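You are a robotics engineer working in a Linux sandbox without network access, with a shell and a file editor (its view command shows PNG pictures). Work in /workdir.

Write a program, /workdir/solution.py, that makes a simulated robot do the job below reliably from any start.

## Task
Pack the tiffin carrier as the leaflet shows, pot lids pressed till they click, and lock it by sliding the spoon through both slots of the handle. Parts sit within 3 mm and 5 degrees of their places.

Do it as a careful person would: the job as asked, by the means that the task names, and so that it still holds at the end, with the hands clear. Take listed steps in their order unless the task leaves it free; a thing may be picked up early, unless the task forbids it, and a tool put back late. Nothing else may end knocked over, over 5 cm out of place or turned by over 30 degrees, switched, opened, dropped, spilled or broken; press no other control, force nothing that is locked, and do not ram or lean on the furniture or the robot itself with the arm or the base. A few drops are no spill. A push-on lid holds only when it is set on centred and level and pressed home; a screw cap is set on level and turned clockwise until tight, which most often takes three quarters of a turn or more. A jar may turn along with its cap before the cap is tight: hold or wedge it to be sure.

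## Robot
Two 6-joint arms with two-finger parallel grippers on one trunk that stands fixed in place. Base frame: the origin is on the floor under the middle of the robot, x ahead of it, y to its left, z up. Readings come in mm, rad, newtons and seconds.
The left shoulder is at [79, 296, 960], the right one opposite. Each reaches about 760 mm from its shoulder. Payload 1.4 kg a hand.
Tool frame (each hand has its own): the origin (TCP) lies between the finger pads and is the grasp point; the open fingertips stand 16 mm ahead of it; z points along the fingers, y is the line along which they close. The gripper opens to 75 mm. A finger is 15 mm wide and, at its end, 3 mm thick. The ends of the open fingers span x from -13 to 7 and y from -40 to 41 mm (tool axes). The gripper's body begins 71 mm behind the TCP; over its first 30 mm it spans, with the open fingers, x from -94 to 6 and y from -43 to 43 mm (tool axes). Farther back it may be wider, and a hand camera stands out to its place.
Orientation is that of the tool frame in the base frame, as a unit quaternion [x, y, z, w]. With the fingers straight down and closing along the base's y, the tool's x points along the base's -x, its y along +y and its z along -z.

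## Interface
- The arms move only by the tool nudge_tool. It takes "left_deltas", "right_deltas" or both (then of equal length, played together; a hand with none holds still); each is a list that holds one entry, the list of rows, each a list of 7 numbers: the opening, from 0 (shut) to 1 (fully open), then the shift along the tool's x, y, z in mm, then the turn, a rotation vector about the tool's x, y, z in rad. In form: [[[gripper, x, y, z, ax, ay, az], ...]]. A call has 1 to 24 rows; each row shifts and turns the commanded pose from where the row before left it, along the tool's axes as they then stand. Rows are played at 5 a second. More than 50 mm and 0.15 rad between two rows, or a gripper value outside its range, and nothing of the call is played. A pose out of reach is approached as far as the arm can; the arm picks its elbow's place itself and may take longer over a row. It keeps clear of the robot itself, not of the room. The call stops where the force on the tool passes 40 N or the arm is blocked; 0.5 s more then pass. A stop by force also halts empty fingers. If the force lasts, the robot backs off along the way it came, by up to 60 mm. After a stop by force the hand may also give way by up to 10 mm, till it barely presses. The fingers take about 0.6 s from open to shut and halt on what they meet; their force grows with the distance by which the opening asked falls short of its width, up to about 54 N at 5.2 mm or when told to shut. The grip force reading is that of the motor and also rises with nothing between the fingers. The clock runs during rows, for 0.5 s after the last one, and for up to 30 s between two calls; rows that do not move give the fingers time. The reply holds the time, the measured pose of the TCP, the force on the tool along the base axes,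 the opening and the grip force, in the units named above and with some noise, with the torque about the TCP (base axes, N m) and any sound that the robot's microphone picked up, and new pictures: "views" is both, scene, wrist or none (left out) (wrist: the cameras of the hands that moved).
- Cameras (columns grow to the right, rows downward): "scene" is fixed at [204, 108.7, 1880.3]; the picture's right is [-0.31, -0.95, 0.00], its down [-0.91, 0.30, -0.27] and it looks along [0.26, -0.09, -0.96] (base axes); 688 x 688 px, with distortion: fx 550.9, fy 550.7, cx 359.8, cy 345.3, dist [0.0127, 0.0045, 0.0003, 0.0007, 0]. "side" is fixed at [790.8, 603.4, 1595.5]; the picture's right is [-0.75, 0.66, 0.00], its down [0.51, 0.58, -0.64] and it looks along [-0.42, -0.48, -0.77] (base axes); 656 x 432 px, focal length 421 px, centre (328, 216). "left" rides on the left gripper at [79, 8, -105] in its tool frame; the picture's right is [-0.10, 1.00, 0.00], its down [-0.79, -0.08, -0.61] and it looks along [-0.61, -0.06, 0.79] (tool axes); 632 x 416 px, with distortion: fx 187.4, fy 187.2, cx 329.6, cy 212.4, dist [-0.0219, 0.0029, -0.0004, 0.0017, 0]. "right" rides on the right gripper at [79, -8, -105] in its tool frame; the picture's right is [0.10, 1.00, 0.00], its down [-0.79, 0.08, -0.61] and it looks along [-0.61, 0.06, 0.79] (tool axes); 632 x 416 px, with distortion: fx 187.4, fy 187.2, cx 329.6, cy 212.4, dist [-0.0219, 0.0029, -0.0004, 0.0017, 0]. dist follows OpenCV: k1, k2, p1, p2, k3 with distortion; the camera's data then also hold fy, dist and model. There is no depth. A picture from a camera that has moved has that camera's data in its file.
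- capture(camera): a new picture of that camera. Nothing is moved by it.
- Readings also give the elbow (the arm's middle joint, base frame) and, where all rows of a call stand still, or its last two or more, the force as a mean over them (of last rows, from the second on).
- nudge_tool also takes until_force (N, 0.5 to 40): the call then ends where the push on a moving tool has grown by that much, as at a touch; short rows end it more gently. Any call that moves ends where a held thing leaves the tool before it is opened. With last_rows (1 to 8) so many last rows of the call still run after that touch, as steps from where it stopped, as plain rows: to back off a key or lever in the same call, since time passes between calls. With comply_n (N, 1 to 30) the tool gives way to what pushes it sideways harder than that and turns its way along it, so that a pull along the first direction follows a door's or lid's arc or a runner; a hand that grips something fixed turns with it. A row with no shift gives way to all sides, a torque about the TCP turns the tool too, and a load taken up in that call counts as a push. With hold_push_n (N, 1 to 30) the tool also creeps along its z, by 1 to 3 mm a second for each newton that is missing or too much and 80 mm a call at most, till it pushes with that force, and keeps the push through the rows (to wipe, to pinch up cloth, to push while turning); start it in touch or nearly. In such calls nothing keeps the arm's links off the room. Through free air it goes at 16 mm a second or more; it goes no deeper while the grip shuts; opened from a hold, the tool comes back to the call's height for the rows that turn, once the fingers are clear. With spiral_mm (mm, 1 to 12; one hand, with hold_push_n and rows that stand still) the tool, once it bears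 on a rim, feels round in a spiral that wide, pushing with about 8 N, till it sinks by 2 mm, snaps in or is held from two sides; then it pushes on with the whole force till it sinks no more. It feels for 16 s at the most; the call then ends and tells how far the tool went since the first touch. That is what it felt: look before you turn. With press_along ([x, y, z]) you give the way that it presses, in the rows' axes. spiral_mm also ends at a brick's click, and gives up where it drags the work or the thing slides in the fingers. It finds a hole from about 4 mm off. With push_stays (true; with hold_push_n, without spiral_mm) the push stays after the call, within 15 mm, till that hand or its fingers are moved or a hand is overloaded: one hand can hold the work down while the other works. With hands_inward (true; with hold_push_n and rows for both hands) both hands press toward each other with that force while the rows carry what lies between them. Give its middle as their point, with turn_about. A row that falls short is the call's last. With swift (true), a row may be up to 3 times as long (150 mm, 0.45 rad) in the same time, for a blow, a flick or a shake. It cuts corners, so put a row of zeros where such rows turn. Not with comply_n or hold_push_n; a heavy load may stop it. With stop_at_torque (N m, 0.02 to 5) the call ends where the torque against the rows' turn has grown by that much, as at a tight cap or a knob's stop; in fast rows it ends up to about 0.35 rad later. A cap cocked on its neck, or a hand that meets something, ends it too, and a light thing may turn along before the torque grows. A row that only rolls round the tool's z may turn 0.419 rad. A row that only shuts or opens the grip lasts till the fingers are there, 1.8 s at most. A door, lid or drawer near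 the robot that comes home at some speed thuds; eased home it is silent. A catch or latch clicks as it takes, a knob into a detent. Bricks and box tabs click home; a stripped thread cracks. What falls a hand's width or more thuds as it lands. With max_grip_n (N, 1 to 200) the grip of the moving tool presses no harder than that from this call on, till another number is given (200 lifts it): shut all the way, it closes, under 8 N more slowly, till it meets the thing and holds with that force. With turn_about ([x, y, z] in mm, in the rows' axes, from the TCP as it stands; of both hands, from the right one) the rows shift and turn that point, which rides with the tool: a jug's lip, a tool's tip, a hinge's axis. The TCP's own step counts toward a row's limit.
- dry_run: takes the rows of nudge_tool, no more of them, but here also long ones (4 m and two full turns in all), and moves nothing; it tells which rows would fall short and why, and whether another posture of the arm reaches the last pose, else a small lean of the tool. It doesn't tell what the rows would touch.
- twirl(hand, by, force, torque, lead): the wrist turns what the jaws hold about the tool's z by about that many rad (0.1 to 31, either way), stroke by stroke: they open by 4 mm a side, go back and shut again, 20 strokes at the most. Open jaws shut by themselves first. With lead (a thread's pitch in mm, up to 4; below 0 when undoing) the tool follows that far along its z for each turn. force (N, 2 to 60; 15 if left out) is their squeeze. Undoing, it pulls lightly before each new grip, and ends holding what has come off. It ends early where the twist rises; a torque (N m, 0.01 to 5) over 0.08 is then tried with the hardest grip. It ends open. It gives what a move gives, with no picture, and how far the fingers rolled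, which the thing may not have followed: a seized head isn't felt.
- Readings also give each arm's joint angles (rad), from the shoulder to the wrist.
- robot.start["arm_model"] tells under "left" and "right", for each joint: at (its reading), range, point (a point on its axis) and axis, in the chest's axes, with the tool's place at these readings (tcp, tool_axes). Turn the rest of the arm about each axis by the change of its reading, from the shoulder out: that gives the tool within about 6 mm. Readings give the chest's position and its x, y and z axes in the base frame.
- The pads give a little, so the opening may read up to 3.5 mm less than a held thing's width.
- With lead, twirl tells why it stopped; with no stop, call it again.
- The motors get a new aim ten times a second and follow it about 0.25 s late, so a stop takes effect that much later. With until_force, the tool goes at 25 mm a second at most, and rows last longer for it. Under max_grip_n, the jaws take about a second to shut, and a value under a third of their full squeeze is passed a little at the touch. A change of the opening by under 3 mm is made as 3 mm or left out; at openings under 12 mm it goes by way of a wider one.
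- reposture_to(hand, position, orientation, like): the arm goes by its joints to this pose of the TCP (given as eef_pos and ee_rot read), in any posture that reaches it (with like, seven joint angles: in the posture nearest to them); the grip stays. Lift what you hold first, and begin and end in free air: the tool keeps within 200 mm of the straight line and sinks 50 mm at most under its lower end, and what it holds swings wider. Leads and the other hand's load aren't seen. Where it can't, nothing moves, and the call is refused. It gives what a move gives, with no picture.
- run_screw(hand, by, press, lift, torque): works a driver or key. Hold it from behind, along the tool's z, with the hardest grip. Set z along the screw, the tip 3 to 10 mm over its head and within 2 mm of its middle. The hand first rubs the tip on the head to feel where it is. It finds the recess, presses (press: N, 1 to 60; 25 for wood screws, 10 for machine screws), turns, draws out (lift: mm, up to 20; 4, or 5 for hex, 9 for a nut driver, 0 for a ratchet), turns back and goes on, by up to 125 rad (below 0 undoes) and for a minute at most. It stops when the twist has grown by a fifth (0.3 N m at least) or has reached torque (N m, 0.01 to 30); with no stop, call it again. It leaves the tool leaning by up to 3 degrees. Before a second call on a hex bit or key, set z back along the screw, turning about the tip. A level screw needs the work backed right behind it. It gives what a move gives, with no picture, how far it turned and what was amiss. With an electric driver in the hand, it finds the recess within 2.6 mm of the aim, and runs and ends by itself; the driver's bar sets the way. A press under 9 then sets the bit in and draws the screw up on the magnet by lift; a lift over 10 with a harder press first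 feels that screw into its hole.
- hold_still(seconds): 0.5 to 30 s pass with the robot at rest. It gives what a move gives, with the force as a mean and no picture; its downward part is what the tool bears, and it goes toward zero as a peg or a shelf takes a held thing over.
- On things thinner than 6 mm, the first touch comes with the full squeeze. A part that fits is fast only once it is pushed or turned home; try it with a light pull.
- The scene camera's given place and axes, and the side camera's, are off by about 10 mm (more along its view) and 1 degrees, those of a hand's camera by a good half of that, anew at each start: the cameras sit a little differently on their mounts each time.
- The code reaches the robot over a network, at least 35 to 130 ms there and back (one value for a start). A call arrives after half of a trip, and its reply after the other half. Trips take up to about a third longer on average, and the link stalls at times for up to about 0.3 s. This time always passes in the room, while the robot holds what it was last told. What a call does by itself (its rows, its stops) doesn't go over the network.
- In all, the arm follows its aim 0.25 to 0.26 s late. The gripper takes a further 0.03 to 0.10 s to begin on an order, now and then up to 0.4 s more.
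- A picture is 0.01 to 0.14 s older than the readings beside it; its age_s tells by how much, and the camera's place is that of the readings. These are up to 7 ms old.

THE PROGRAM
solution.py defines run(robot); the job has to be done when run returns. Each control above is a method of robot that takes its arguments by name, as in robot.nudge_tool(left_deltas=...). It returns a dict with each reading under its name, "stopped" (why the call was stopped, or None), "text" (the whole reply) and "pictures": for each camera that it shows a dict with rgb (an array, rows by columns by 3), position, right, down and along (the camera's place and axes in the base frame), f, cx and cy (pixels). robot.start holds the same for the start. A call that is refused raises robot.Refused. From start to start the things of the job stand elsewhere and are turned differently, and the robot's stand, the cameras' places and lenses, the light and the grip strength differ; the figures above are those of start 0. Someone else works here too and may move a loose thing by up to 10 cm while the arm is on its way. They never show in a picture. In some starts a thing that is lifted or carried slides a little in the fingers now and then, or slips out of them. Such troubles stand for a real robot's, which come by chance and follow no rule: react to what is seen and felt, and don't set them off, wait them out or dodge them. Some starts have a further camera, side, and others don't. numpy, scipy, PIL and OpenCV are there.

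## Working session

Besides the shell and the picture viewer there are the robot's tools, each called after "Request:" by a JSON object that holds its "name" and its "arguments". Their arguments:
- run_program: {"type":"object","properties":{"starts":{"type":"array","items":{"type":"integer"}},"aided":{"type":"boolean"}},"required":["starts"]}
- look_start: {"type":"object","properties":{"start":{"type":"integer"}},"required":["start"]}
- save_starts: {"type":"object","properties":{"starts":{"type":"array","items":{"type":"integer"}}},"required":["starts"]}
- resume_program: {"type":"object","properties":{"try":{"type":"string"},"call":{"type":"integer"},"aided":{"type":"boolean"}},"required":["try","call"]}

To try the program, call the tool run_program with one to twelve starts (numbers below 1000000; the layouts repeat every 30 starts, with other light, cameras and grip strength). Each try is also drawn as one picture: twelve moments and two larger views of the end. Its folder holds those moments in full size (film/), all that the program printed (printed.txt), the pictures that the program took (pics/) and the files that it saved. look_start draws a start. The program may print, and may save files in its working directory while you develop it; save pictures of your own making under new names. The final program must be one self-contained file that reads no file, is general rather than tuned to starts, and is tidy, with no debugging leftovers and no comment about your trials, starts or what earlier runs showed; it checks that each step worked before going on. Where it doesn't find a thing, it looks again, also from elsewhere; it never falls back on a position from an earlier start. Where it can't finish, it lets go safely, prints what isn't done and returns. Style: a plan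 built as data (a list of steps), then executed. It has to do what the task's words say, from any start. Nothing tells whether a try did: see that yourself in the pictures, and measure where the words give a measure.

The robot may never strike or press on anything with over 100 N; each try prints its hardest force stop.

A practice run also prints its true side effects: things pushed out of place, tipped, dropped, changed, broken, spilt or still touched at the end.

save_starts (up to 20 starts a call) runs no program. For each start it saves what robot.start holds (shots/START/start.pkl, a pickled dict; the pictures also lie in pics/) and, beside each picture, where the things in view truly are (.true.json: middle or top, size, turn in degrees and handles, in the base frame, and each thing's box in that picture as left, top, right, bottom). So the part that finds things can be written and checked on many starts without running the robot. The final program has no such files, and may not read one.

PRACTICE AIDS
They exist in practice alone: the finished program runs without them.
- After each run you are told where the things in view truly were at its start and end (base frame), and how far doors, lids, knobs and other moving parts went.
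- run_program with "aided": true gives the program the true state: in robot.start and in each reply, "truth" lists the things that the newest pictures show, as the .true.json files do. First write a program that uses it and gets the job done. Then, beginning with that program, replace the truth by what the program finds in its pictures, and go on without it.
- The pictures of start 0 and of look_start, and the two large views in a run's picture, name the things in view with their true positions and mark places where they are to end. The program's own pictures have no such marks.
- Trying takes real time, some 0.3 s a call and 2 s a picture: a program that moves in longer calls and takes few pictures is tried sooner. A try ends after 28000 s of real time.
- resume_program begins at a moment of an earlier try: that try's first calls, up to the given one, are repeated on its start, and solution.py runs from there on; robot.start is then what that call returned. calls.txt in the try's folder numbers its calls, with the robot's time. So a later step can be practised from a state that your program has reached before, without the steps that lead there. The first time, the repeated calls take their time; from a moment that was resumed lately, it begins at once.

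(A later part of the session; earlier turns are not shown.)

```bash
cd /workdir && cat rt.py off.py | cut -c1-260; cat src/s5*.py
```

```text
# rt.py run step look : state of the job at a step, with the world as it was after a look
from off import *
G.f=sys.stdout; print=core._print
def at(run,n):
    d=rdir(run); z,data,truth=pickle.load(open(f'{d}/L{n:03d}.pkl','rb')); w,arm=pickle.loads(zlib.decompress(z)); p=Picture(data); p.pose=(arm.camera if arm else w.scene).pose; p.block_out(arm.hulls() if arm else [])
    core.DUMP=0; w.sight(p,arm); return w,arm
def why(w,arm,T,gap,without=None,load=None):
    own=gripper_balls(gap); 
    if load is not None: own=np.r_[own,load]
    P=np.r_[carry(T,own[:,:3]),arm.linkage.balls(T[None])[0,:,:3]]; r=np.r_[own[:,3],arm.linkage.balls(T[None])[0,:,3]]; out=[((P[:,2]-r-759).min(),'table',carry(inverse(T),P[(P[:,2]-r).argmin()]))]
    for b in w.bodies:
        if not b.rides_on(without):
            d=np.min([s.distance(P) for s in b.solids()],0)-r; out.append((d.min(),b.name,carry(inverse(T),P[d.argmin()])))
    return ' | '.join(f'{n} {d:.1f} {v(p,0)}' for d,n,p in sorted(out,key=lambda o:o[0])[:2])
def loadballs(arm): return arm.load and np.concatenate([s.placed(arm.load.local).balls() for s in arm.load.shape.solids])
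# offline access to the dumps: from off import *
import sys,types,glob,io
core=types.ModuleType('core'); sys.modules['core']=core
exec(open('/workdir/core.py').read()+open('/workdir/hooks.py').read().replace("\nwrap(","\n0 and wrap("),core.__dict__)
from core import *
def grid(ims,cols):
    h=max(i.shape[0] for i in ims);w=max(i.shape[1] for i in ims); M=np.zeros((h*-(-len(ims)//cols),w*cols,3),np.uint8)
    for k,i in enumerate(ims): M[k//cols*h:k//cols*h+i.shape[0],k%cols*w:k%cols*w+i.shape[1]]=i
    return M
def save(im,n='v/m0.png'): cv2.imwrite(n,im[...,::-1])
def rdir(run): return sorted(glob.glob(f'/workdir/runs/{run}*'))[0]
def look(run,n,after=True):
    "world, arm, picture (with rgb), truth of look n"
    d=rdir(run); z,data,truth=pickle.load(open(f'{d}/L{n:03d}.pkl','rb')); w,arm=pickle.loads(zlib.decompress(z))
    p=Picture(data); p.rgb=np.asarray(data['rgb'])[...,:3]; p.pose=(arm.camera if arm else w.scene).pose; p.block_out(arm.hulls() if arm else [])
    if after:
        C,B,A=pickle.load(open(f'{d}/P{n:03d}.pkl','rb'))
        if arm: arm.hand.local=inverse(arm.flange.pose)@A[0]; arm.camera.local=inverse(A[0])@C; arm.fingers.own_shape=gripper_shape(arm.gap,arm.sign)
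        p.pose=C
        for b,(_,T,b.seen,b.support) in zip(w.bodies,B): b.parent=None; b.local=T
    return w,arm,p,truth
def overlay(w,arm,p,s=2,box=None,dots=True,label=''):
    x0,y0,x1,y1=box or (0,0,p.width,p.height)
    im=cv2.resize(np.ascontiguousarray(p.rgb[y0:y1,x0:x1]),None,fx=s,fy=s,interpolation=cv2.INTER_CUBIC)
    if dots:
        class C: pose=p.pose
        S=Sighting(w.belief,p,C,w.bodies,arm and arm.fingers); S.pick_edges()
        for b,(P,_) in S.edges.items():
            for u in (p.project(carry(b.pose,P))-[x0,y0]+.5)*s-.5: cv2.circle(im,(int(u[0]*16),int(u[1]*16)),10 if s<3 else 14,(0,255,0),-1,cv2.LINE_AA,4)
    if arm: im=np.ascontiguousarray(im[::-1,::-1])
    cv2.putText(im,str(label),(3,14),0,.5,(255,255,0)); return im
def state(run,k): return pickle.loads(zlib.decompress(open(f'{rdir(run)}/S{k:02d}.bin','rb').read()))[0]
def ortho(p,T,O,U,V,ru,rv,s=4,label=''):
    u,vv=np.meshgrid(np.arange(ru[0],ru[1],1/s),np.arange(rv[1],rv[0],-1/s))
    P=carry(T,(np.array(O,float)+u[...,None]*U+vv[...,None]*V).reshape(-1,3)).reshape(u.shape+(3,))
    im=cv2.remap(p.rgb,p.project(P).astype(np.float32),None,cv2.INTER_CUBIC); st=10
    for a in range(-(-ru[0]//st)*st,ru[1],st):
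        x=int(round((a-ru[0])*s))
        if a%20==0 or s>4: cv2.putText(im,str(a),(x+2,10),0,.33,(0,255,255))
        for b in range(-(-rv[0]//st)*st,rv[1],st):
            y=int(round((rv[1]-b)*s)); im[max(y-1,0):y+1,max(x-1,0):x+1]=(0,255,0)
    for b in range(-(-rv[0]//st)*st,rv[1],st): cv2.putText(im,str(b),(0,int((rv[1]-b)*s)-2),0,.33,(0,255,255))
    cv2.putText(im,str(label),(25,25),0,.4,(255,255,0)); return im
def square(b): return min(b.pose@HALF_TURNS,key=lambda f:abs(yaw_of(f)))
# ---------------------------------------------------------------- where things truly are

def doubt(across, up, tilt, yaw):
    """Standard deviations of a pose, from mm and degrees."""
    return np.r_[across, across, up, np.radians([tilt, tilt, yaw])]


class Belief:
    """The joint uncertainty of all estimated poses (a Kalman filter's covariance)."""

    def __init__(self):
        self.covariance = np.zeros((0, 0))
        self.nodes = []

    def enter(self, node, sizes):
        start = len(self.covariance)
        self.covariance = np.pad(self.covariance, (0, len(sizes)))
        self.nodes.append(node)
        node.slot = slice(start, start + len(sizes))
        self.loosen(node, np.diag(sizes))

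    def loosen(self, node, motions, keep=1.0):
        """Keeps that share of a node's error and adds a fresh one, made of the motions in a matrix's columns."""
        self.covariance[node.slot] *= keep
        self.covariance[:, node.slot] *= keep
        self.covariance[node.slot, node.slot] += motions @ motions.T

    def correct(self, change):
        for node in self.nodes:
            node.correct(change[node.slot])

    def snapshot(self):
        return self.covariance.copy(), [dict(vars(node)) for node in self.nodes]

    def restore(self, snapshot):
        self.covariance = snapshot[0].copy()
        for node, fields in zip(self.nodes, snapshot[1]):
            vars(node).update(fields)

    def jacobian(self, node):
        """How a node twists in the world with each of the estimated numbers."""
        result = np.zeros((6, len(self.covariance)))
        while node is not None:
            result[:, node.slot] = node.twists()
            node = node.parent
        return result


class Node:
    """A frame whose pose in its parent is estimated."""

    def __init__(self, belief, parent, local, sizes):
        self.parent, self.local = parent, local
        belief.enter(self, sizes)

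    @property
    def pose(self):
        return self.local if self.parent is None else self.parent.pose @ self.local

    def twists(self):
        return adjoint(self.pose)

    def correct(self, change):
        self.local = self.local @ from_vector(change)

    def rides_on(self, other):
        return self is other or (self.parent is not None and self.parent.rides_on(other))


class Flange(Node):
    """Where an arm's tool stands, going by its reading and by the errors learned of that arm."""

    def __init__(self, belief, linkage, reading):
        self.linkage, self.errors = linkage, np.zeros(len(linkage.ERROR_SIZES))
        super().__init__(belief, None, reading, linkage.ERROR_SIZES)
        self.read(reading)

    def read(self, reading):
        self.reading, self.modes = reading, self.linkage.error_modes(reading)
        self.correct(0)

    def offset(self, modes):
        centre = pose(self.linkage.wrist)
        return centre @ from_vector(modes @ self.errors) @ inverse(centre)

    def correct(self, change):
        self.errors = self.errors + change
        self.local = self.reading @ self.offset(self.modes)

    def twists(self):
        return adjoint(self.reading @ pose(self.linkage.wrist)) @ self.modes

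    def reading_for(self, target):
        """The reading at which the tool truly stands at the target."""
        reading = target @ inverse(self.offset(self.modes))
        for _ in range(2):
            reading = target @ inverse(self.offset(self.linkage.error_modes(reading)))
        return reading


class Body(Node):
    """A node with a shape. After a look, `seen` is the length of its edges in view, `support` how well they fit."""

    def __init__(self, belief, name, shape, parent=None):
        super().__init__(belief, parent, np.eye(4), np.zeros(6))
        self.belief, self.name, self.own_shape = belief, name, shape
        self.seen, self.support, self.colour = 0.0, 0.0, None

    @property
    def in_hand(self):
        return self.parent is not None and not isinstance(self.parent, Body)

    @property
    def shape(self):
        return self.own_shape.gripped if self.in_hand else self.own_shape

    def loosen(self, sizes, keep=1.0):
        self.belief.loosen(self, np.diag(sizes * self.shape.shown), keep)

    def may_have_moved(self, factor):
        """Allows for what can happen to the body between two looks, times a factor."""
        if self.parent is None:
            self.loosen(min(factor, max(3, self.shape.radius / 5)) * doubt(1.5, 0.1, 0.1, 0.8))
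        elif not self.in_hand:
            self.loosen(factor * doubt(0.3, 0.1, 0.1, 0.2))
        elif self.shape.globes:
            self.belief.loosen(self, factor * self.shape.slack * adjoint(inverse(self.local))[:, :3] * [0.7, 0.2, 0.7])
        else:
            in_the_jaws = adjoint(inverse(self.local)) * np.r_[1, 0.4, 1, np.radians([1, 2, 1])]
            self.belief.loosen(self, factor * self.shape.slack * self.shape.shown[:, None] * in_the_jaws)

    def settle(self, parent, frame, sizes):
        """Takes the body to be at that pose in the world, and to ride on the parent from now on."""
        self.parent, self.local = parent, frame if parent is None else inverse(parent.pose) @ frame
        self.loosen(sizes, keep=0)

    def shows_well(self):
        return self.seen > 40 and self.support > 0.28 and (self.colour is None or self.colour > 0.35)

    def is_missing(self):
        """Whether the last picture had a good view of a loose body's place and showed nothing of it there."""
        in_view = self.parent is None and self.shape.radius > 0 and self.seen > max(110, 4 * self.shape.radius)
        return in_view and self.support < 0.15 and (self.colour is None or self.colour < 0.3)

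    def solids(self):
        frame = self.pose
        return [solid.placed(frame) for solid in self.shape.solids]


class Sighting:
    """Brings the belief into line with the edges in one picture."""

    EDGE_WEIGHT = 0.35
    LEAST_SUPPORT = 0.22

    def __init__(self, belief, picture, camera, bodies, fingers=None):
        self.belief, self.picture, self.camera = belief, picture, camera
        self.bodies, self.fingers = bodies + [fingers] * (fingers is not None), fingers
        self.change = np.zeros(len(belief.covariance))
        self.random = np.random.default_rng(0)
        self.edges = {}

    def apply(self, change):
        self.belief.correct(change)
        self.change += change
        self.picture.pose = self.camera.pose

    def pick_edges(self):
        """Keeps, of each body, the edge points that the camera can see."""
        self.picture.pose = self.camera.pose
        eye = self.picture.pose[:3, 3]
        solids = [solid for body in self.bodies for solid in body.solids()]
        outlines = [body.shape.outline(carry(inverse(body.pose), eye)) for body in self.bodies]
        owner = np.concatenate([np.full(len(points), k) for k, (points, _) in enumerate(outlines)])
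        points = np.concatenate([carry(body.pose, points) for body, (points, _) in zip(self.bodies, outlines)])
        shown = self.picture.shows(points) | np.array([body is self.fingers for body in self.bodies])[owner]
        shown[shown] = ~hidden_by(solids, eye, points[shown])
        self.edges = {body: (points[shown[owner == k]], spans[shown[owner == k]])
                      for k, (body, (points, spans)) in enumerate(zip(self.bodies, outlines))
                      if shown[owner == k].sum() >= 6}
        return solids

    def linearise(self, body):
        """Pixels, normals and weights of a body's edge points, their flow, and the twist that drives it."""
        points, spans = self.edges[body]
        frame = body.pose
        points = carry(frame, points)
        flow = self.picture.flow(points)
        tangents = np.einsum("nij,nj->ni", flow[..., :3], spans @ frame[:3, :3].T)
        weights = np.minimum(np.linalg.norm(tangents, axis=1) / 3, 1)
        twist = self.belief.jacobian(body) - self.belief.jacobian(self.camera)
        return self.picture.project(points), unit(tangents[:, ::-1] * [1, -1]), weights, flow, twist

    def search(self, bodies, covariance):
        """Tries many poses of the bodies within their doubt and moves to the best. Returns the doubt left."""
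        parts = [self.linearise(body) for body in bodies if body in self.edges]
        if not parts:
            return covariance
        pixels, normals, weights = (np.concatenate([part[k] for part in parts]) for k in range(3))
        slopes = np.concatenate([flow @ twist for *_, flow, twist in parts])
        chosen = evenly(weights, 300)
        pixels, normals, slopes = pixels[chosen], normals[chosen], slopes[chosen]
        flat = slopes.reshape(2 * len(chosen), -1)
        values, vectors = np.linalg.eigh(covariance)
        root = vectors * np.sqrt(np.maximum(values, 0))
        _, sizes, ways = np.linalg.svd(flat @ root, full_matrices=False)
        modes, sizes = root @ ways[:6].T, sizes[:6] / np.sqrt(len(chosen)) + 1e-6
        if sizes[0] < 0.7:
            return covariance
        moves, best, width = (flat @ modes).T, np.zeros((1, 6)), np.full(6, 1.4)
        for sigma in [s for s in (8, 4, 2) if s < sizes[0]] + [1, 1]:
            tries = best[self.random.integers(len(best), size=1500)] + self.random.normal(size=(1500, 6)) * width
            tries[:len(best)], tries[-1] = best, 0
            scores = self.picture.edge_score(pixels + (tries @ moves).reshape(len(tries), -1, 2), normals, sigma)
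            merit = scores.mean(1) - dot(tries, tries) * 0.15 / (weights.sum() + 10)
            best, width = tries[np.argsort(-merit)[:20]], np.minimum(0.7, 0.5 * sigma / sizes)
        self.apply(modes @ best[0])
        return covariance - (modes * (sizes ** 2 / (sizes ** 2 + 0.1))) @ modes.T

    def refine(self, bodies, sigmas):
        """Draws the bodies' edges to the nearest ones in the picture. Returns the covariance after that."""
        prior = posterior = self.belief.covariance
        bodies = [body for body in bodies if body in self.edges]
        for sigma in sigmas if bodies else ():
            information, pull = np.zeros_like(prior), np.zeros(len(prior))
            for body in bodies:
                pixels, normals, weights, flow, twist = self.linearise(body)
                offsets, clear = self.picture.edges_across(pixels, normals, int(2.5 * sigma + 1))
                near = clear * np.exp(-0.5 * (offsets / sigma) ** 2)
                total = near.sum(1)
                trust = weights * np.minimum(total, 1) * total / (total + 0.15)
                body.seen, body.support = 3 * weights.sum(), trust.sum() / weights.sum()
                slopes = np.einsum("ni,nij->nj", normals, flow)
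                trusted = slopes.T * trust * self.EDGE_WEIGHT
                information += twist.T @ (trusted @ slopes) @ twist
                pull += twist.T @ (trusted @ (dot(near, offsets) / np.maximum(total, 1e-9)))
            posterior = np.linalg.solve(np.eye(len(prior)) + prior @ information, prior)
            self.apply(posterior @ (pull + information @ self.change) - self.change)
        return (posterior + posterior.T) / 2

    def judge_colours(self, solids):
        for body in self.bodies:
            spots = carry(body.pose, body.shape.spots)
            spots = spots[self.picture.shows(spots) & ~hidden_by(solids, self.picture.pose[:3, 3], spots)]
            enough = len(spots) >= 3 and body.shape.colour != "steel"
            body.colour = self.picture.likeness(body.shape.colour, self.picture.project(spots)).mean() if enough else None

    def run(self, groups):
        """Each group of bodies is first searched for as one. Bodies that don't fit are left as they were."""
        for body in self.bodies:
            body.seen = body.support = 0.0
        left = self.belief.covariance
        self.pick_edges()
        for group in groups:
            left = self.search(group, left)
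        self.pick_edges()
        for body in sorted(self.edges, key=lambda body: -len(self.edges[body][0])):
            left = self.search([body], left)
        self.refine(self.bodies, (1.3, 1.0))
        solids = self.pick_edges()
        self.refine(self.bodies, (0.9, 0.7, 0.7))
        self.judge_colours(solids)
        fitting = [body for body in self.edges if body.support > self.LEAST_SUPPORT]
        if fitting:
            self.belief.covariance = self.refine(fitting, (0.7, 0.7, 0.7))
        else:
            self.apply(-self.change.copy())
```

```bash
cd /workdir && ls src && wc -l src/*.py && cat build.sh && cat src/s9*.py
```

```text
s1_geometry.py
s2_parts.py
s3_pictures.py
s4_arms.py
s5_belief.py
s6_search.py
s7_world.py
s8_planning.py
s9_job.py
  283 src/s1_geometry.py
  228 src/s2_parts.py
  130 src/s3_pictures.py
   88 src/s4_arms.py
  269 src/s5_belief.py
   75 src/s6_search.py
  299 src/s7_world.py
  121 src/s8_planning.py
  496 src/s9_job.py
 1989 total
#!/bin/bash
# core.py = the final program; with an argument, solution.py = core + dev hooks
cd /workdir
cat src/s[0-9]*.py | python3 -c "import sys; print(sys.stdin.read().rstrip())" > core.py
if [ "$1" = final ]; then cp core.py solution.py; elif [ -n "$1" ]; then cat core.py "$@" > solution.py; fi
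# ---------------------------------------------------------------- how each part is handled

@dataclass
class Handling:
    """The tool's poses on a part to choose from, and the part's width between the pads.

    The fingers shut as far as `shut` or `force` lets them, and the part may then lie `unsure` mm off. They are `spare`
    wider than the part as they come and `release` wider as they leave. Where they don't fit in beside it, they let
    it go from one of the `drops`, each a height and its cost. It keeps a share `skid` of the pads' slant as it falls.
    It sits right if it leans by less than `lean` degrees.
    """
    grips: np.ndarray
    width: float
    shut: float = 0.0
    force: float = 200.0
    unsure: float = 0.6
    spare: float = 12.0
    release: float = 4.0
    drops: tuple = ((0, 0),)
    skid: float = 0.0
    lift: float = 55.0
    lean: float = 5.0


def grips(places, holds, rolls=(0,)):
    return np.array([place @ turn(X, roll) @ hold for place, hold, roll in product(places, holds, rolls)])


def both_ways(places):
    return [place @ way for place in places for way in HALF_TURNS]


ACROSS = turn(Z, 90)
TIN_RIMS = both_ways([way @ shift(0, 64, TIN_HEIGHT) for way in headings(10) if abs(way[1, 1]) < 0.9])
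TIN = Handling(grips(TIN_RIMS, [pinch(20, pitch) for pitch in range(10, 61, 10)]), 3, spare=20, release=12, lean=2.6)
LADDOO = Handling(grips([shift(z=17.3)], [nip(3.5, 13.5, pitch) for pitch in range(0, 51, 5)], range(-10, 11, 5)),
                  37, shut=34, force=3, unsure=1.6, release=3, drops=((14, 0), (17, 1), (20, 2.5), (23, 6), (27, 11)))
HANDLING = {
    "frame": Handling(grips(both_ways([shift(0, 69, STRAP_TOP - 11)]), [nip(-2, 3, pitch) for pitch in range(10, 61, 10)]),
                      2.8, spare=22, release=16, lift=12),
    "red tin": TIN, "green tin": TIN, "yellow tin": TIN, "orange laddoo": LADDOO, "white laddoo": LADDOO,
    "pot": Handling(grips([shift(z=35)], [pinch(10, pitch) for pitch in range(0, 56, 5)]),
                    40, shut=37, force=15, release=3, drops=((0, 0), (4, 2))),
    "pot lid": Handling(grips([shift(z=11)], [pinch(7, pitch) for pitch in range(0, 56, 5)]), 45.5, release=3),
    "divider": Handling(grips(both_ways([turn(Z, 45) @ shift(x, 0, 36) for x in range(24, 36, 2)]),
                              [pinch(16, pitch) for pitch in (20, 30, 40, 45, 50)]), 2.6, spare=20, release=10),
    "roll": Handling(grips([shift(0, y, 10.3) @ ACROSS for y in range(-18, 19, 9)],
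                           [nip(2.5, 13, pitch) for pitch in range(0, 51, 5)], range(-20, 21, 10)),
                     21, shut=18.6, spare=11, drops=((0, 0), (4, 1), (8, 2), (12, 5), (16, 8), (21, 13)), skid=0.8),
    "carrier lid": Handling(grips([shift(z=24)], [pinch(8, pitch) for pitch in range(10, 51, 5)]),
                            28.4, force=40, spare=16, release=10, lean=2.6),
    "handle": Handling(grips([shift(z=70.3) @ ACROSS], [nip(-2, 6, pitch) for pitch in range(0, 51, 10)], range(-75, 76, 15)),
                       17, release=10),
    "spoon": Handling(grips([shift(0, -88.2, 2.5) @ ACROSS], [nip(-2, 6, pitch) for pitch in range(20, 51, 5)]), 34, release=10),
}


# ---------------------------------------------------------------- the plan

@dataclass(eq=False)
class Step:
    """An action of the job on a part. Its place is given in the frame of its base, or in the world if it has none.

    The part comes by way of the `entry` offsets from that place, with a look at each. One that `clicks` is pressed home.
    """
    action: str
    name: str
    base: str = None
    place: np.ndarray = None
    entry: tuple = ()
    clicks: bool = False


def from_above(*heights):
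    return tuple((0, 0, height) for height in heights + (0,))


def between_the_straps(height, *lower):
    return ((-80, 0, height),) + from_above(height, *lower)


PLAN = [
    Step("draw_near", "frame", entry=from_above(12)),
    Step("pack", "red tin", "frame", shift(z=FRAME_FLOOR), between_the_straps(172, 150, 12)),
    Step("clear_away", "handle", entry=from_above(55, 12)),
    *[Step("pack", "pot", "red tin", pose(seat[:3, 3]), from_above(65, 22, 8)) for seat in SEATS[::-1]],
    *[Step("pack", "pot lid", "red tin", pose(seat[:3, 3] + 28 * Z), from_above(38, 22, 11), clicks=True) for seat in SEATS[::-1]],
    Step("lay_flat", "carrier lid", entry=from_above(55, 12)),
    Step("pack", "green tin", "frame", shift(z=FRAME_FLOOR + TIN_PITCH), between_the_straps(122, 100, 12)),
    Step("pack", "divider", "green tin", shift(z=TIN_FLOOR), from_above(65, 40, 12)),
    *[Step("pack", "orange laddoo", "green tin", shift(0, y, TIN_FLOOR), from_above(65, 35)) for y in (35, -35)],
    *[Step("pack", "white laddoo", "green tin", shift(x, 0, TIN_FLOOR), from_above(65, 35)) for x in (35, -35)],
    Step("pack", "yellow tin", "frame", shift(z=FRAME_FLOOR + 2 * TIN_PITCH), between_the_straps(72, 50, 12)),
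    *[Step("pack", "roll", "yellow tin", shift(x, 0, TIN_FLOOR), from_above(65, 28)) for x in (34, 0, -34)],
    Step("pack", "carrier lid", "yellow tin", shift(z=TIN_PITCH), between_the_straps(14)),
    Step("pack", "handle", "frame", shift(z=169.5), from_above(60, 45, 28)),
    Step("pack", "spoon", "frame", shift(0, -16.3, 181.6), tuple((0, -y, 0) for y in (200, 184, 174, 160, 100, 50, 36, 20, 0))),
]


# ---------------------------------------------------------------- the job

@dataclass
class Way:
    """Which arm takes which part from where with what grip. The turns are those that leave the part as it is."""
    cost: float
    arm: Arm
    part: Body
    origin: np.ndarray
    grip: np.ndarray
    put_turn: np.ndarray
    drop: float


class Job:
    """Carries out the steps of the plan."""

    ATTEMPTS = 5
    HOVER = 55.0
    GIVE = 8.0
    EASY = 10.0
    WORTH_A_MOVE = 6.0

    def __init__(self, robot):
        self.world = World(robot)
        self.frame = self.world["frame"]
        self.lost, self.packed, self.homes, self.frame_home = list(self.world.bodies), [], {}, None
        self.way, self.trail = None, []
        self.random = np.random.default_rng(0)

    # -------- choosing

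    def goal(self, step):
        """Where a step's part belongs. A base that is alike from both sides is taken as it faces the robot."""
        if step.base is None:
            return step.place
        base = self.world[step.base]
        return min(base.pose @ base.shape.turns, key=lambda frame: abs(yaw_of(frame))) @ step.place

    def candidates(self, step):
        """The parts that a step may use; one that lies amiss in the carrier comes first."""
        parts = [body for body in self.world.bodies if body.name == step.name and body not in self.packed]
        return [part for part in parts if part.parent is not None] or parts

    def choose(self, step, whim=0.0, reserve=0.0):
        """The easiest way to do a step that keeps a reserve to the arm's limits.

        With some whim, a way that is nearly as easy may be taken.
        """
        world, handling, parts, ways = self.world, HANDLING[step.name], self.candidates(step), []
        turns, goal = parts[0].shape.turns, self.goal(step)
        offsets = np.array(step.entry, float) @ goal[:3, :3].T
        offsets = np.concatenate([between(pose(b), pose(a), 35, 1)[:, :3, 3] for a, b in zip(offsets, offsets[1:])])
        for arm in world.arms:
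            picks = []
            for part in parts:
                tools = part.pose @ turns[:, None] @ handling.grips
                paths = [tools, drawn_back(tools, 25), drawn_back(tools, self.HOVER), moved(tools, handling.lift * Z)]
                picks.append(strain(arm, np.stack(paths, 2), handling.width + handling.spare, world.solids(), 4))
            for drop, drop_cost in handling.drops if np.isfinite(picks).any() else ():
                tools = goal @ turns[:, None] @ handling.grips
                low = moved(tools, (drop - 4 * step.clicks) * Z)
                paths = [low, drawn_back(low, 30)] + [moved(tools, np.maximum(offset, (-np.inf, -np.inf, drop))) for offset in offsets]
                puts = strain(arm, np.stack(paths, 2), handling.width + handling.release, world.solids(parts[0]), 2, reserve)
                puts += drop_cost + 0.8 * drop * np.abs(tools[..., 2, 1]) + whim * self.random.random(puts.shape[1])
                for part, pick in zip(parts, picks):
                    k = np.argmin(pick.min(0) + puts.min(0))
                    ways.append(Way(pick[:, k].min() + puts[:, k].min(), arm, part, part.pose @ turns[pick[:, k].argmin()],
                                    handling.grips[k], turns[puts[:, k].argmin()], drop))
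        way = min(ways, key=lambda way: way.cost, default=None)
        if way is None or not np.isfinite(way.cost):
            raise Setback(f"the {step.name} is out of reach")
        return way

    def rehearse(self, step, place, limit=np.inf):
        """By how much the later steps would be harder than easy if a step left its part at a place. Gives up at a limit."""
        world, packed = self.world, list(self.packed)
        before = [(body, body.parent, body.local) for body in world.bodies]
        spare_place, world[step.name].local, total = self.spare_place(), place, 0.0
        for later in PLAN[PLAN.index(step) + 1:]:
            if later.action == "clear_away":
                world[later.name].local = spare_place
            elif later.action == "pack" and total < limit:
                try:
                    way = self.choose(later, reserve=2)
                    part, cost = way.part, way.cost
                except Setback:
                    part, cost = self.candidates(later)[0], 100.0
                total += max(0.0, cost - self.EASY)
                part.parent = world[later.base]
                part.local = inverse(part.parent.pose) @ self.goal(later)
                self.packed.append(part)
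        for body, parent, local in before:
            body.parent, body.local = parent, local
        self.packed = packed
        return total

    def spare_place(self):
        """The place on the table that the first tin leaves free."""
        tin = self.world["red tin"]
        return pose(self.homes.get(tin, tin.pose)[:3, 3])

    # -------- moving and looking

    def travel(self, arm, goal):
        """Moves by a clear way: briskly where there is room, else in corrected steps after a look at the load."""
        corners, held = [], arm.load and arm.load.local
        for corner, clear in route(arm, goal, self.world.solids(arm.load)):
            if clear > (18 if arm.load else 12):
                corners.append(corner)
                continue
            if corners:
                arm.go(corners)
                corners = []
                self.watch(arm, *[arm.load] * bool(arm.load))
                if arm.load and max(apart(held, arm.load.local)) > 10:
                    raise Setback(f"the {arm.load.name} has slid in the fingers")
            if not arm.creep(corner, 3, leg=40 + 8 * max(clear, 0)):
                raise Setback(f"something is in the way of the {arm.side} hand")
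        if corners:
            arm.go(corners)

    def park(self, arm):
        if apart(arm.pose, arm.parking())[0] > 60:
            self.travel(arm, arm.parking())

    def watch(self, arm, *bodies):
        """Looks closely at things, any of which may have shifted a little.

        Where one fits badly, it tries whether that thing or the hand lies farther off. Other things that have plainly
        left their places are noted as lost.
        """
        world, belief, picture = self.world, self.world.belief, self.world.take_picture(arm)
        before, outcomes = belief.snapshot(), []

        def suppose(suspects, factor, sway=0):
            belief.restore(before)
            belief.loosen(arm.hand, sway * np.diag(arm.PLAY))
            for body in {*bodies, *suspects}:
                body.may_have_moved(factor if body in suspects else 1)
            world.sight(picture, arm)
            if factor + sway > 3:
                for body in suspects:
                    body.may_have_moved(2)
                world.sight(picture, arm)
            outcomes.append((sum(body.seen * body.support for body in world.bodies) - 4 * factor - 2 * sway, belief.snapshot()))
            belief.restore(max(outcomes, key=lambda outcome: outcome[0])[1])

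        def missing():
            return [body for body in world.bodies if body.is_missing() and body not in (*bodies, *self.lost)]

        def gone(least):
            return [body for body in bodies if body.parent is None and world.fit(body) < least
                    or body is arm.load and body.seen > 120 and body.support < least - 0.06]

        suppose([], 1)
        suspects = [body for body in bodies if world.fit(body) < 0.3] + missing()
        if suspects:
            suppose(suspects, 3)
        suspects = gone(0.24)
        if suspects:
            suppose(suspects, 8)
            suppose(suspects, 1, sway=10)
        suspects = gone(0.24 if outcomes[0][0] < max(outcome[0] for outcome in outcomes) else 0.2)
        if suspects:
            belief.restore(before)
            raise Setback(f"the {suspects[0].name} is not where it was", suspects)
        self.lost += missing()

    def around(self, step):
        """The things that a step's part goes into."""
        return [body for body in self.world.bodies if step.base and self.world[step.base].rides_on(body)]

    # -------- taking and putting

    def take(self, way, step):
        arm, part, handling = way.arm, way.part, HANDLING[step.name]
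        leans = tilt_of(way.origin) > 3
        part.settle(part.parent, way.origin, doubt(2, 2, 2, 2) if leans or part.parent else doubt(2, 0.3, 0.3, 2))
        self.travel(arm, drawn_back(part.pose @ way.grip, self.HOVER))
        arm.open_to(handling.width + handling.spare)
        self.watch(arm, part)
        if self.lost:
            raise Setback(f"the {self.lost[0].name} has been moved")
        self.trail = [drawn_back(part.pose @ way.grip, self.HOVER)]
        if apart(arm.pose, self.trail[0])[0] > 4:
            arm.creep(self.trail[0], 2.5)
            self.watch(arm, part)
        if not arm.creep(part.pose @ way.grip, 1.2, leg=30, give=self.GIVE):
            raise Setback(f"the fingers came down on the {part.name}", [part])
        arm.grip(handling.shut, handling.force)
        if not arm.holds(handling.width):
            raise Setback(f"the fingers missed the {part.name}", [part])
        if part.parent is None:
            self.homes[part], exits = part.pose, [handling.lift * Z]
        else:
            exits = np.array(step.entry[-2::-1]) @ self.goal(step)[:3, :3].T
        off_centre = (inverse(arm.pose) @ part.pose @ way.grip)[1, 3]
        part.settle(arm.hand, moved(part.pose, -off_centre * arm.pose[:3, 1]), doubt(handling.unsure, handling.unsure, 1, 1))
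        arm.load, arm.sounds, arm.passed, self.trail = part, [], [], []
        for target in [moved(arm.pose, offset) for offset in exits]:
            arm.creep(target, 6, leg=60)
        self.watch(arm, part)

    def holding_at(self, way, step, offset):
        """The tool's pose when it holds the part at an offset from its place.

        A push-on lid is aimed a little short, since the soft wrist yields forward when it bears on the rim.
        """
        if apart(way.part.local, inverse(way.grip))[1] > (5 if step.clicks else 12):
            raise Setback(f"the {step.name} has turned in the fingers")
        offset = np.maximum(offset, (-np.inf, -np.inf, way.drop))
        tool = self.goal(step) @ pose(offset) @ way.put_turn @ inverse(way.part.local)
        skid = HANDLING[step.name].skid * way.drop * np.clip(tool[2, 1], -0.17, 0.17) * tool[:3, 1]
        return moved(tool, (skid + 1.3 * step.clicks * tool[:3, 2]) * [-1, -1, 0])

    def advance(self, way, step, start, end):
        """Brings the held part from one offset to the next. Where it catches, it tries again a little aside."""
        arm, is_last = way.arm, not any(end)
        across = (X, Y) if start[1] == end[1] else (X, Z)
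        self.trail.append(arm.pose)
        for aside in [0 * X] + [size * axis for axis in across[::-1] for size in (1.5, -1.5)]:
            if aside.any():
                arm.creep(self.trail[-1], 3)
                self.watch(arm, way.part, *self.around(step))
                arm.creep(self.holding_at(way, step, start + aside), 1.0)
            if arm.creep(self.holding_at(way, step, end + aside), 1.5 if is_last and not way.drop else 1.0, give=self.GIVE):
                if not is_last:
                    return self.watch(arm, way.part, *self.around(step))
                if not step.clicks or arm.press_down():
                    return None
        raise Setback(f"the {step.name} does not go in")

    def release(self, way, base):
        arm, part, handling = way.arm, way.part, HANDLING[way.part.name]
        if base is None or way.drop:
            floor = shift(z=TABLE_HEIGHT) if base is None else base.pose @ shift(z=TIN_FLOOR)
            above = inverse(floor) @ part.pose
            part.settle(base, floor @ shift(*above[:2, 3]) @ turn(Z, yaw_of(above)), doubt(2, 0.3, 0.3, 2))
        else:
            part.settle(base, part.pose, doubt(1.5, 1.5, 1.5, 1.5))
        arm.load, self.trail = None, []
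        arm.open_to(max(handling.width, arm.gap + 1) + handling.release)
        arm.creep(drawn_back(arm.pose, 30), 6)

    def put(self, way, step):
        arm, part = way.arm, way.part
        self.travel(arm, self.holding_at(way, step, step.entry[0]))
        part.may_have_moved(2)
        self.watch(arm, part, *self.around(step))
        if arm.error(self.holding_at(way, step, step.entry[0])) > 2.5:
            arm.creep(self.holding_at(way, step, step.entry[0]), 2)
        for start, end in zip(step.entry, step.entry[1:]):
            self.advance(way, step, start, end)
        self.release(way, step.base and self.world[step.base])
        self.watch(arm, part, *self.around(step))

    def move(self, step, whim):
        """Takes a part to its place and leaves it there."""
        self.way = way = self.choose(step, whim)
        for arm in self.world.arms:
            if arm is not way.arm:
                self.park(arm)
        self.take(way, step)
        self.put(way, step)

    def misfit(self, part, step):
        """How many mm a part is off its place, and by how many degrees it leans and is turned."""
        misses = [to_vector(inverse(self.goal(step) @ way) @ part.pose) * part.shape.shown for way in part.shape.turns]
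        miss = min(misses, key=lambda miss: np.linalg.norm(miss[3:]))
        return np.linalg.norm(miss[:3] * [1, 1, 0.7]), np.degrees(np.hypot(*miss[3:5])), np.degrees(abs(miss[5]))

    # -------- the actions

    def is_vacant(self, place, body):
        """Whether a tin could stand at a place if the body were away."""
        disc = carry(place, np.r_[ring(70, 8, 36), ring(35, 8)])
        return all(solid.distance(disc).min() > 12 for solid in self.world.solids(body))

    def move_if_easier(self, step, places, whim):
        """Moves a part to the best of some places if the later steps are then clearly easier."""
        part = self.world[step.name]
        best, least = None, self.rehearse(step, part.pose) - self.WORTH_A_MOVE
        for place in places:
            if least > (0 if best is None else 3) and self.is_vacant(place, part):
                total = self.rehearse(step, place, least)
                best, least = (place, total) if total < least else (best, least)
        if best is not None:
            self.move(replace(step, place=best), whim)

    def draw_near(self, step, whim):
        """Brings the empty frame better within reach, by less than 5 cm from where it was found."""
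        home = min(self.frame_home @ HALF_TURNS, key=lambda frame: abs(yaw_of(frame)))
        shifts = [np.maximum(41 * turn(Z, angle)[:3, 0], (-35, -41, 0)) for angle in (180, 200, 160, 215, 145, 232, 250, 110)]
        self.move_if_easier(step, [moved(home, offset) @ turn(Z, -16) for offset in shifts], whim)

    def clear_away(self, step, whim):
        """Takes the handle from in front of the frame if it would hinder the hands there."""
        self.move_if_easier(step, [self.spare_place()], whim)

    def lay_flat(self, step, whim):
        """A lid that leans on a tin is laid down beside it, so that it doesn't fall when the tin is lifted."""
        lid = self.world[step.name]
        if tilt_of(lid.pose) > 5:
            downhill, below = unit(lid.pose[:3, 2] * [1, 1, 0]), pose((*lid.pose[:2, 3], TABLE_HEIGHT))
            places = [moved(below, far * turn(Z, angle)[:3, :3] @ downhill) for far in (35, 50) for angle in (0, 30, -30, 60, -60)]
            place = next((place for place in places if self.is_vacant(place, lid)), self.spare_place())
            self.move(replace(step, place=place), whim)

    def pack(self, step, whim):
        self.move(step, whim)
        distance, lean, twist = self.misfit(self.way.part, step)
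        if (distance > 4 or lean > HANDLING[step.name].lean or twist > 5) and not (self.way.drop or step.clicks):
            raise Setback(f"the {step.name} is {distance:.1f} mm and {max(lean, twist):.1f} degrees off its place")
        self.packed.append(self.way.part)

    # -------- after a setback

    def free_hand(self):
        """Takes the working hand back out the way it came, and puts back what it still holds."""
        way, trail, self.way, self.trail = self.way, self.trail, None, []
        if way is None:
            return
        arm, part, handling = way.arm, way.part, HANDLING[way.part.name]
        if arm.load and not arm.holds(handling.width):
            part.settle(None, shift(), np.zeros(6))
            arm.load = None
            self.lost.append(part)
        if not arm.load and arm.opening < handling.width:
            arm.open_to(handling.width + handling.release)
        for target in trail[::-1]:
            arm.creep(target, 3)
        if arm.load:
            self.way = way
            self.put_back(way)
            self.way = None

    def put_back(self, way):
        """Sets the held part down at its home: level if the arm can, else with the hand as it took it."""
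        arm, part, lift = way.arm, way.part, HANDLING[way.part.name].lift * Z
        tools = self.homes[part] @ part.shape.turns @ np.array([inverse(part.local), way.grip])[:, None]
        costs = strain(arm, np.stack([tools, moved(tools, lift)], 2), arm.gap + 8, self.world.solids(part), 4) + [[0], [3]]
        tool = tools.reshape(-1, 4, 4)[costs.argmin()]
        self.travel(arm, moved(tool, lift))
        arm.creep(tool, 2, leg=15, give=self.GIVE)
        self.release(replace(way, drop=0), None)
        self.lost.append(part)

    def find_lost(self):
        for arm in self.world.arms:
            self.park(arm)
        self.world.survey([body for body in self.world.bodies if body in self.lost and body.parent is None])
        self.lost = []
        if self.frame_home is None:
            self.frame_home = self.frame.pose

    def do(self, step):
        """Does one step, and begins it anew after a setback."""
        for attempt in range(self.ATTEMPTS):
            try:
                self.free_hand()
                if self.lost:
                    self.find_lost()
                getattr(self, step.action)(step, whim=2.0 * attempt)
                self.way = None
                return True
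            except Setback as setback:
                print(f"{step.name}: {setback}")
                self.lost += setback.lost
        return False

    def set_down(self):
        """Lowers what a hand could not put back till it rests on something, and lets go of it."""
        for arm in self.world.arms:
            if arm.load:
                arm.creep(moved(arm.pose, (TABLE_HEIGHT - arm.load.pose[2, 3]) * Z), 2, leg=15, give=self.GIVE)
                arm.load = None
                arm.open_to(arm.gap + 12)
                arm.creep(drawn_back(arm.pose, 30), 6)

    def finish(self):
        """Lets go of whatever is held and takes the hands away."""
        for action in self.free_hand, self.set_down, *[partial(self.park, arm) for arm in self.world.arms]:
            try:
                action()
            except Setback as setback:
                print(setback)


def run(robot):
    job, steps = Job(robot), list(PLAN)
    while steps and job.do(steps[0]):
        steps.pop(0)
    job.finish()
    left = [step.name for step in steps if step.action == "pack"]
    print("Not done: " + ", ".join(left) if left else "The carrier is packed and locked.")
```

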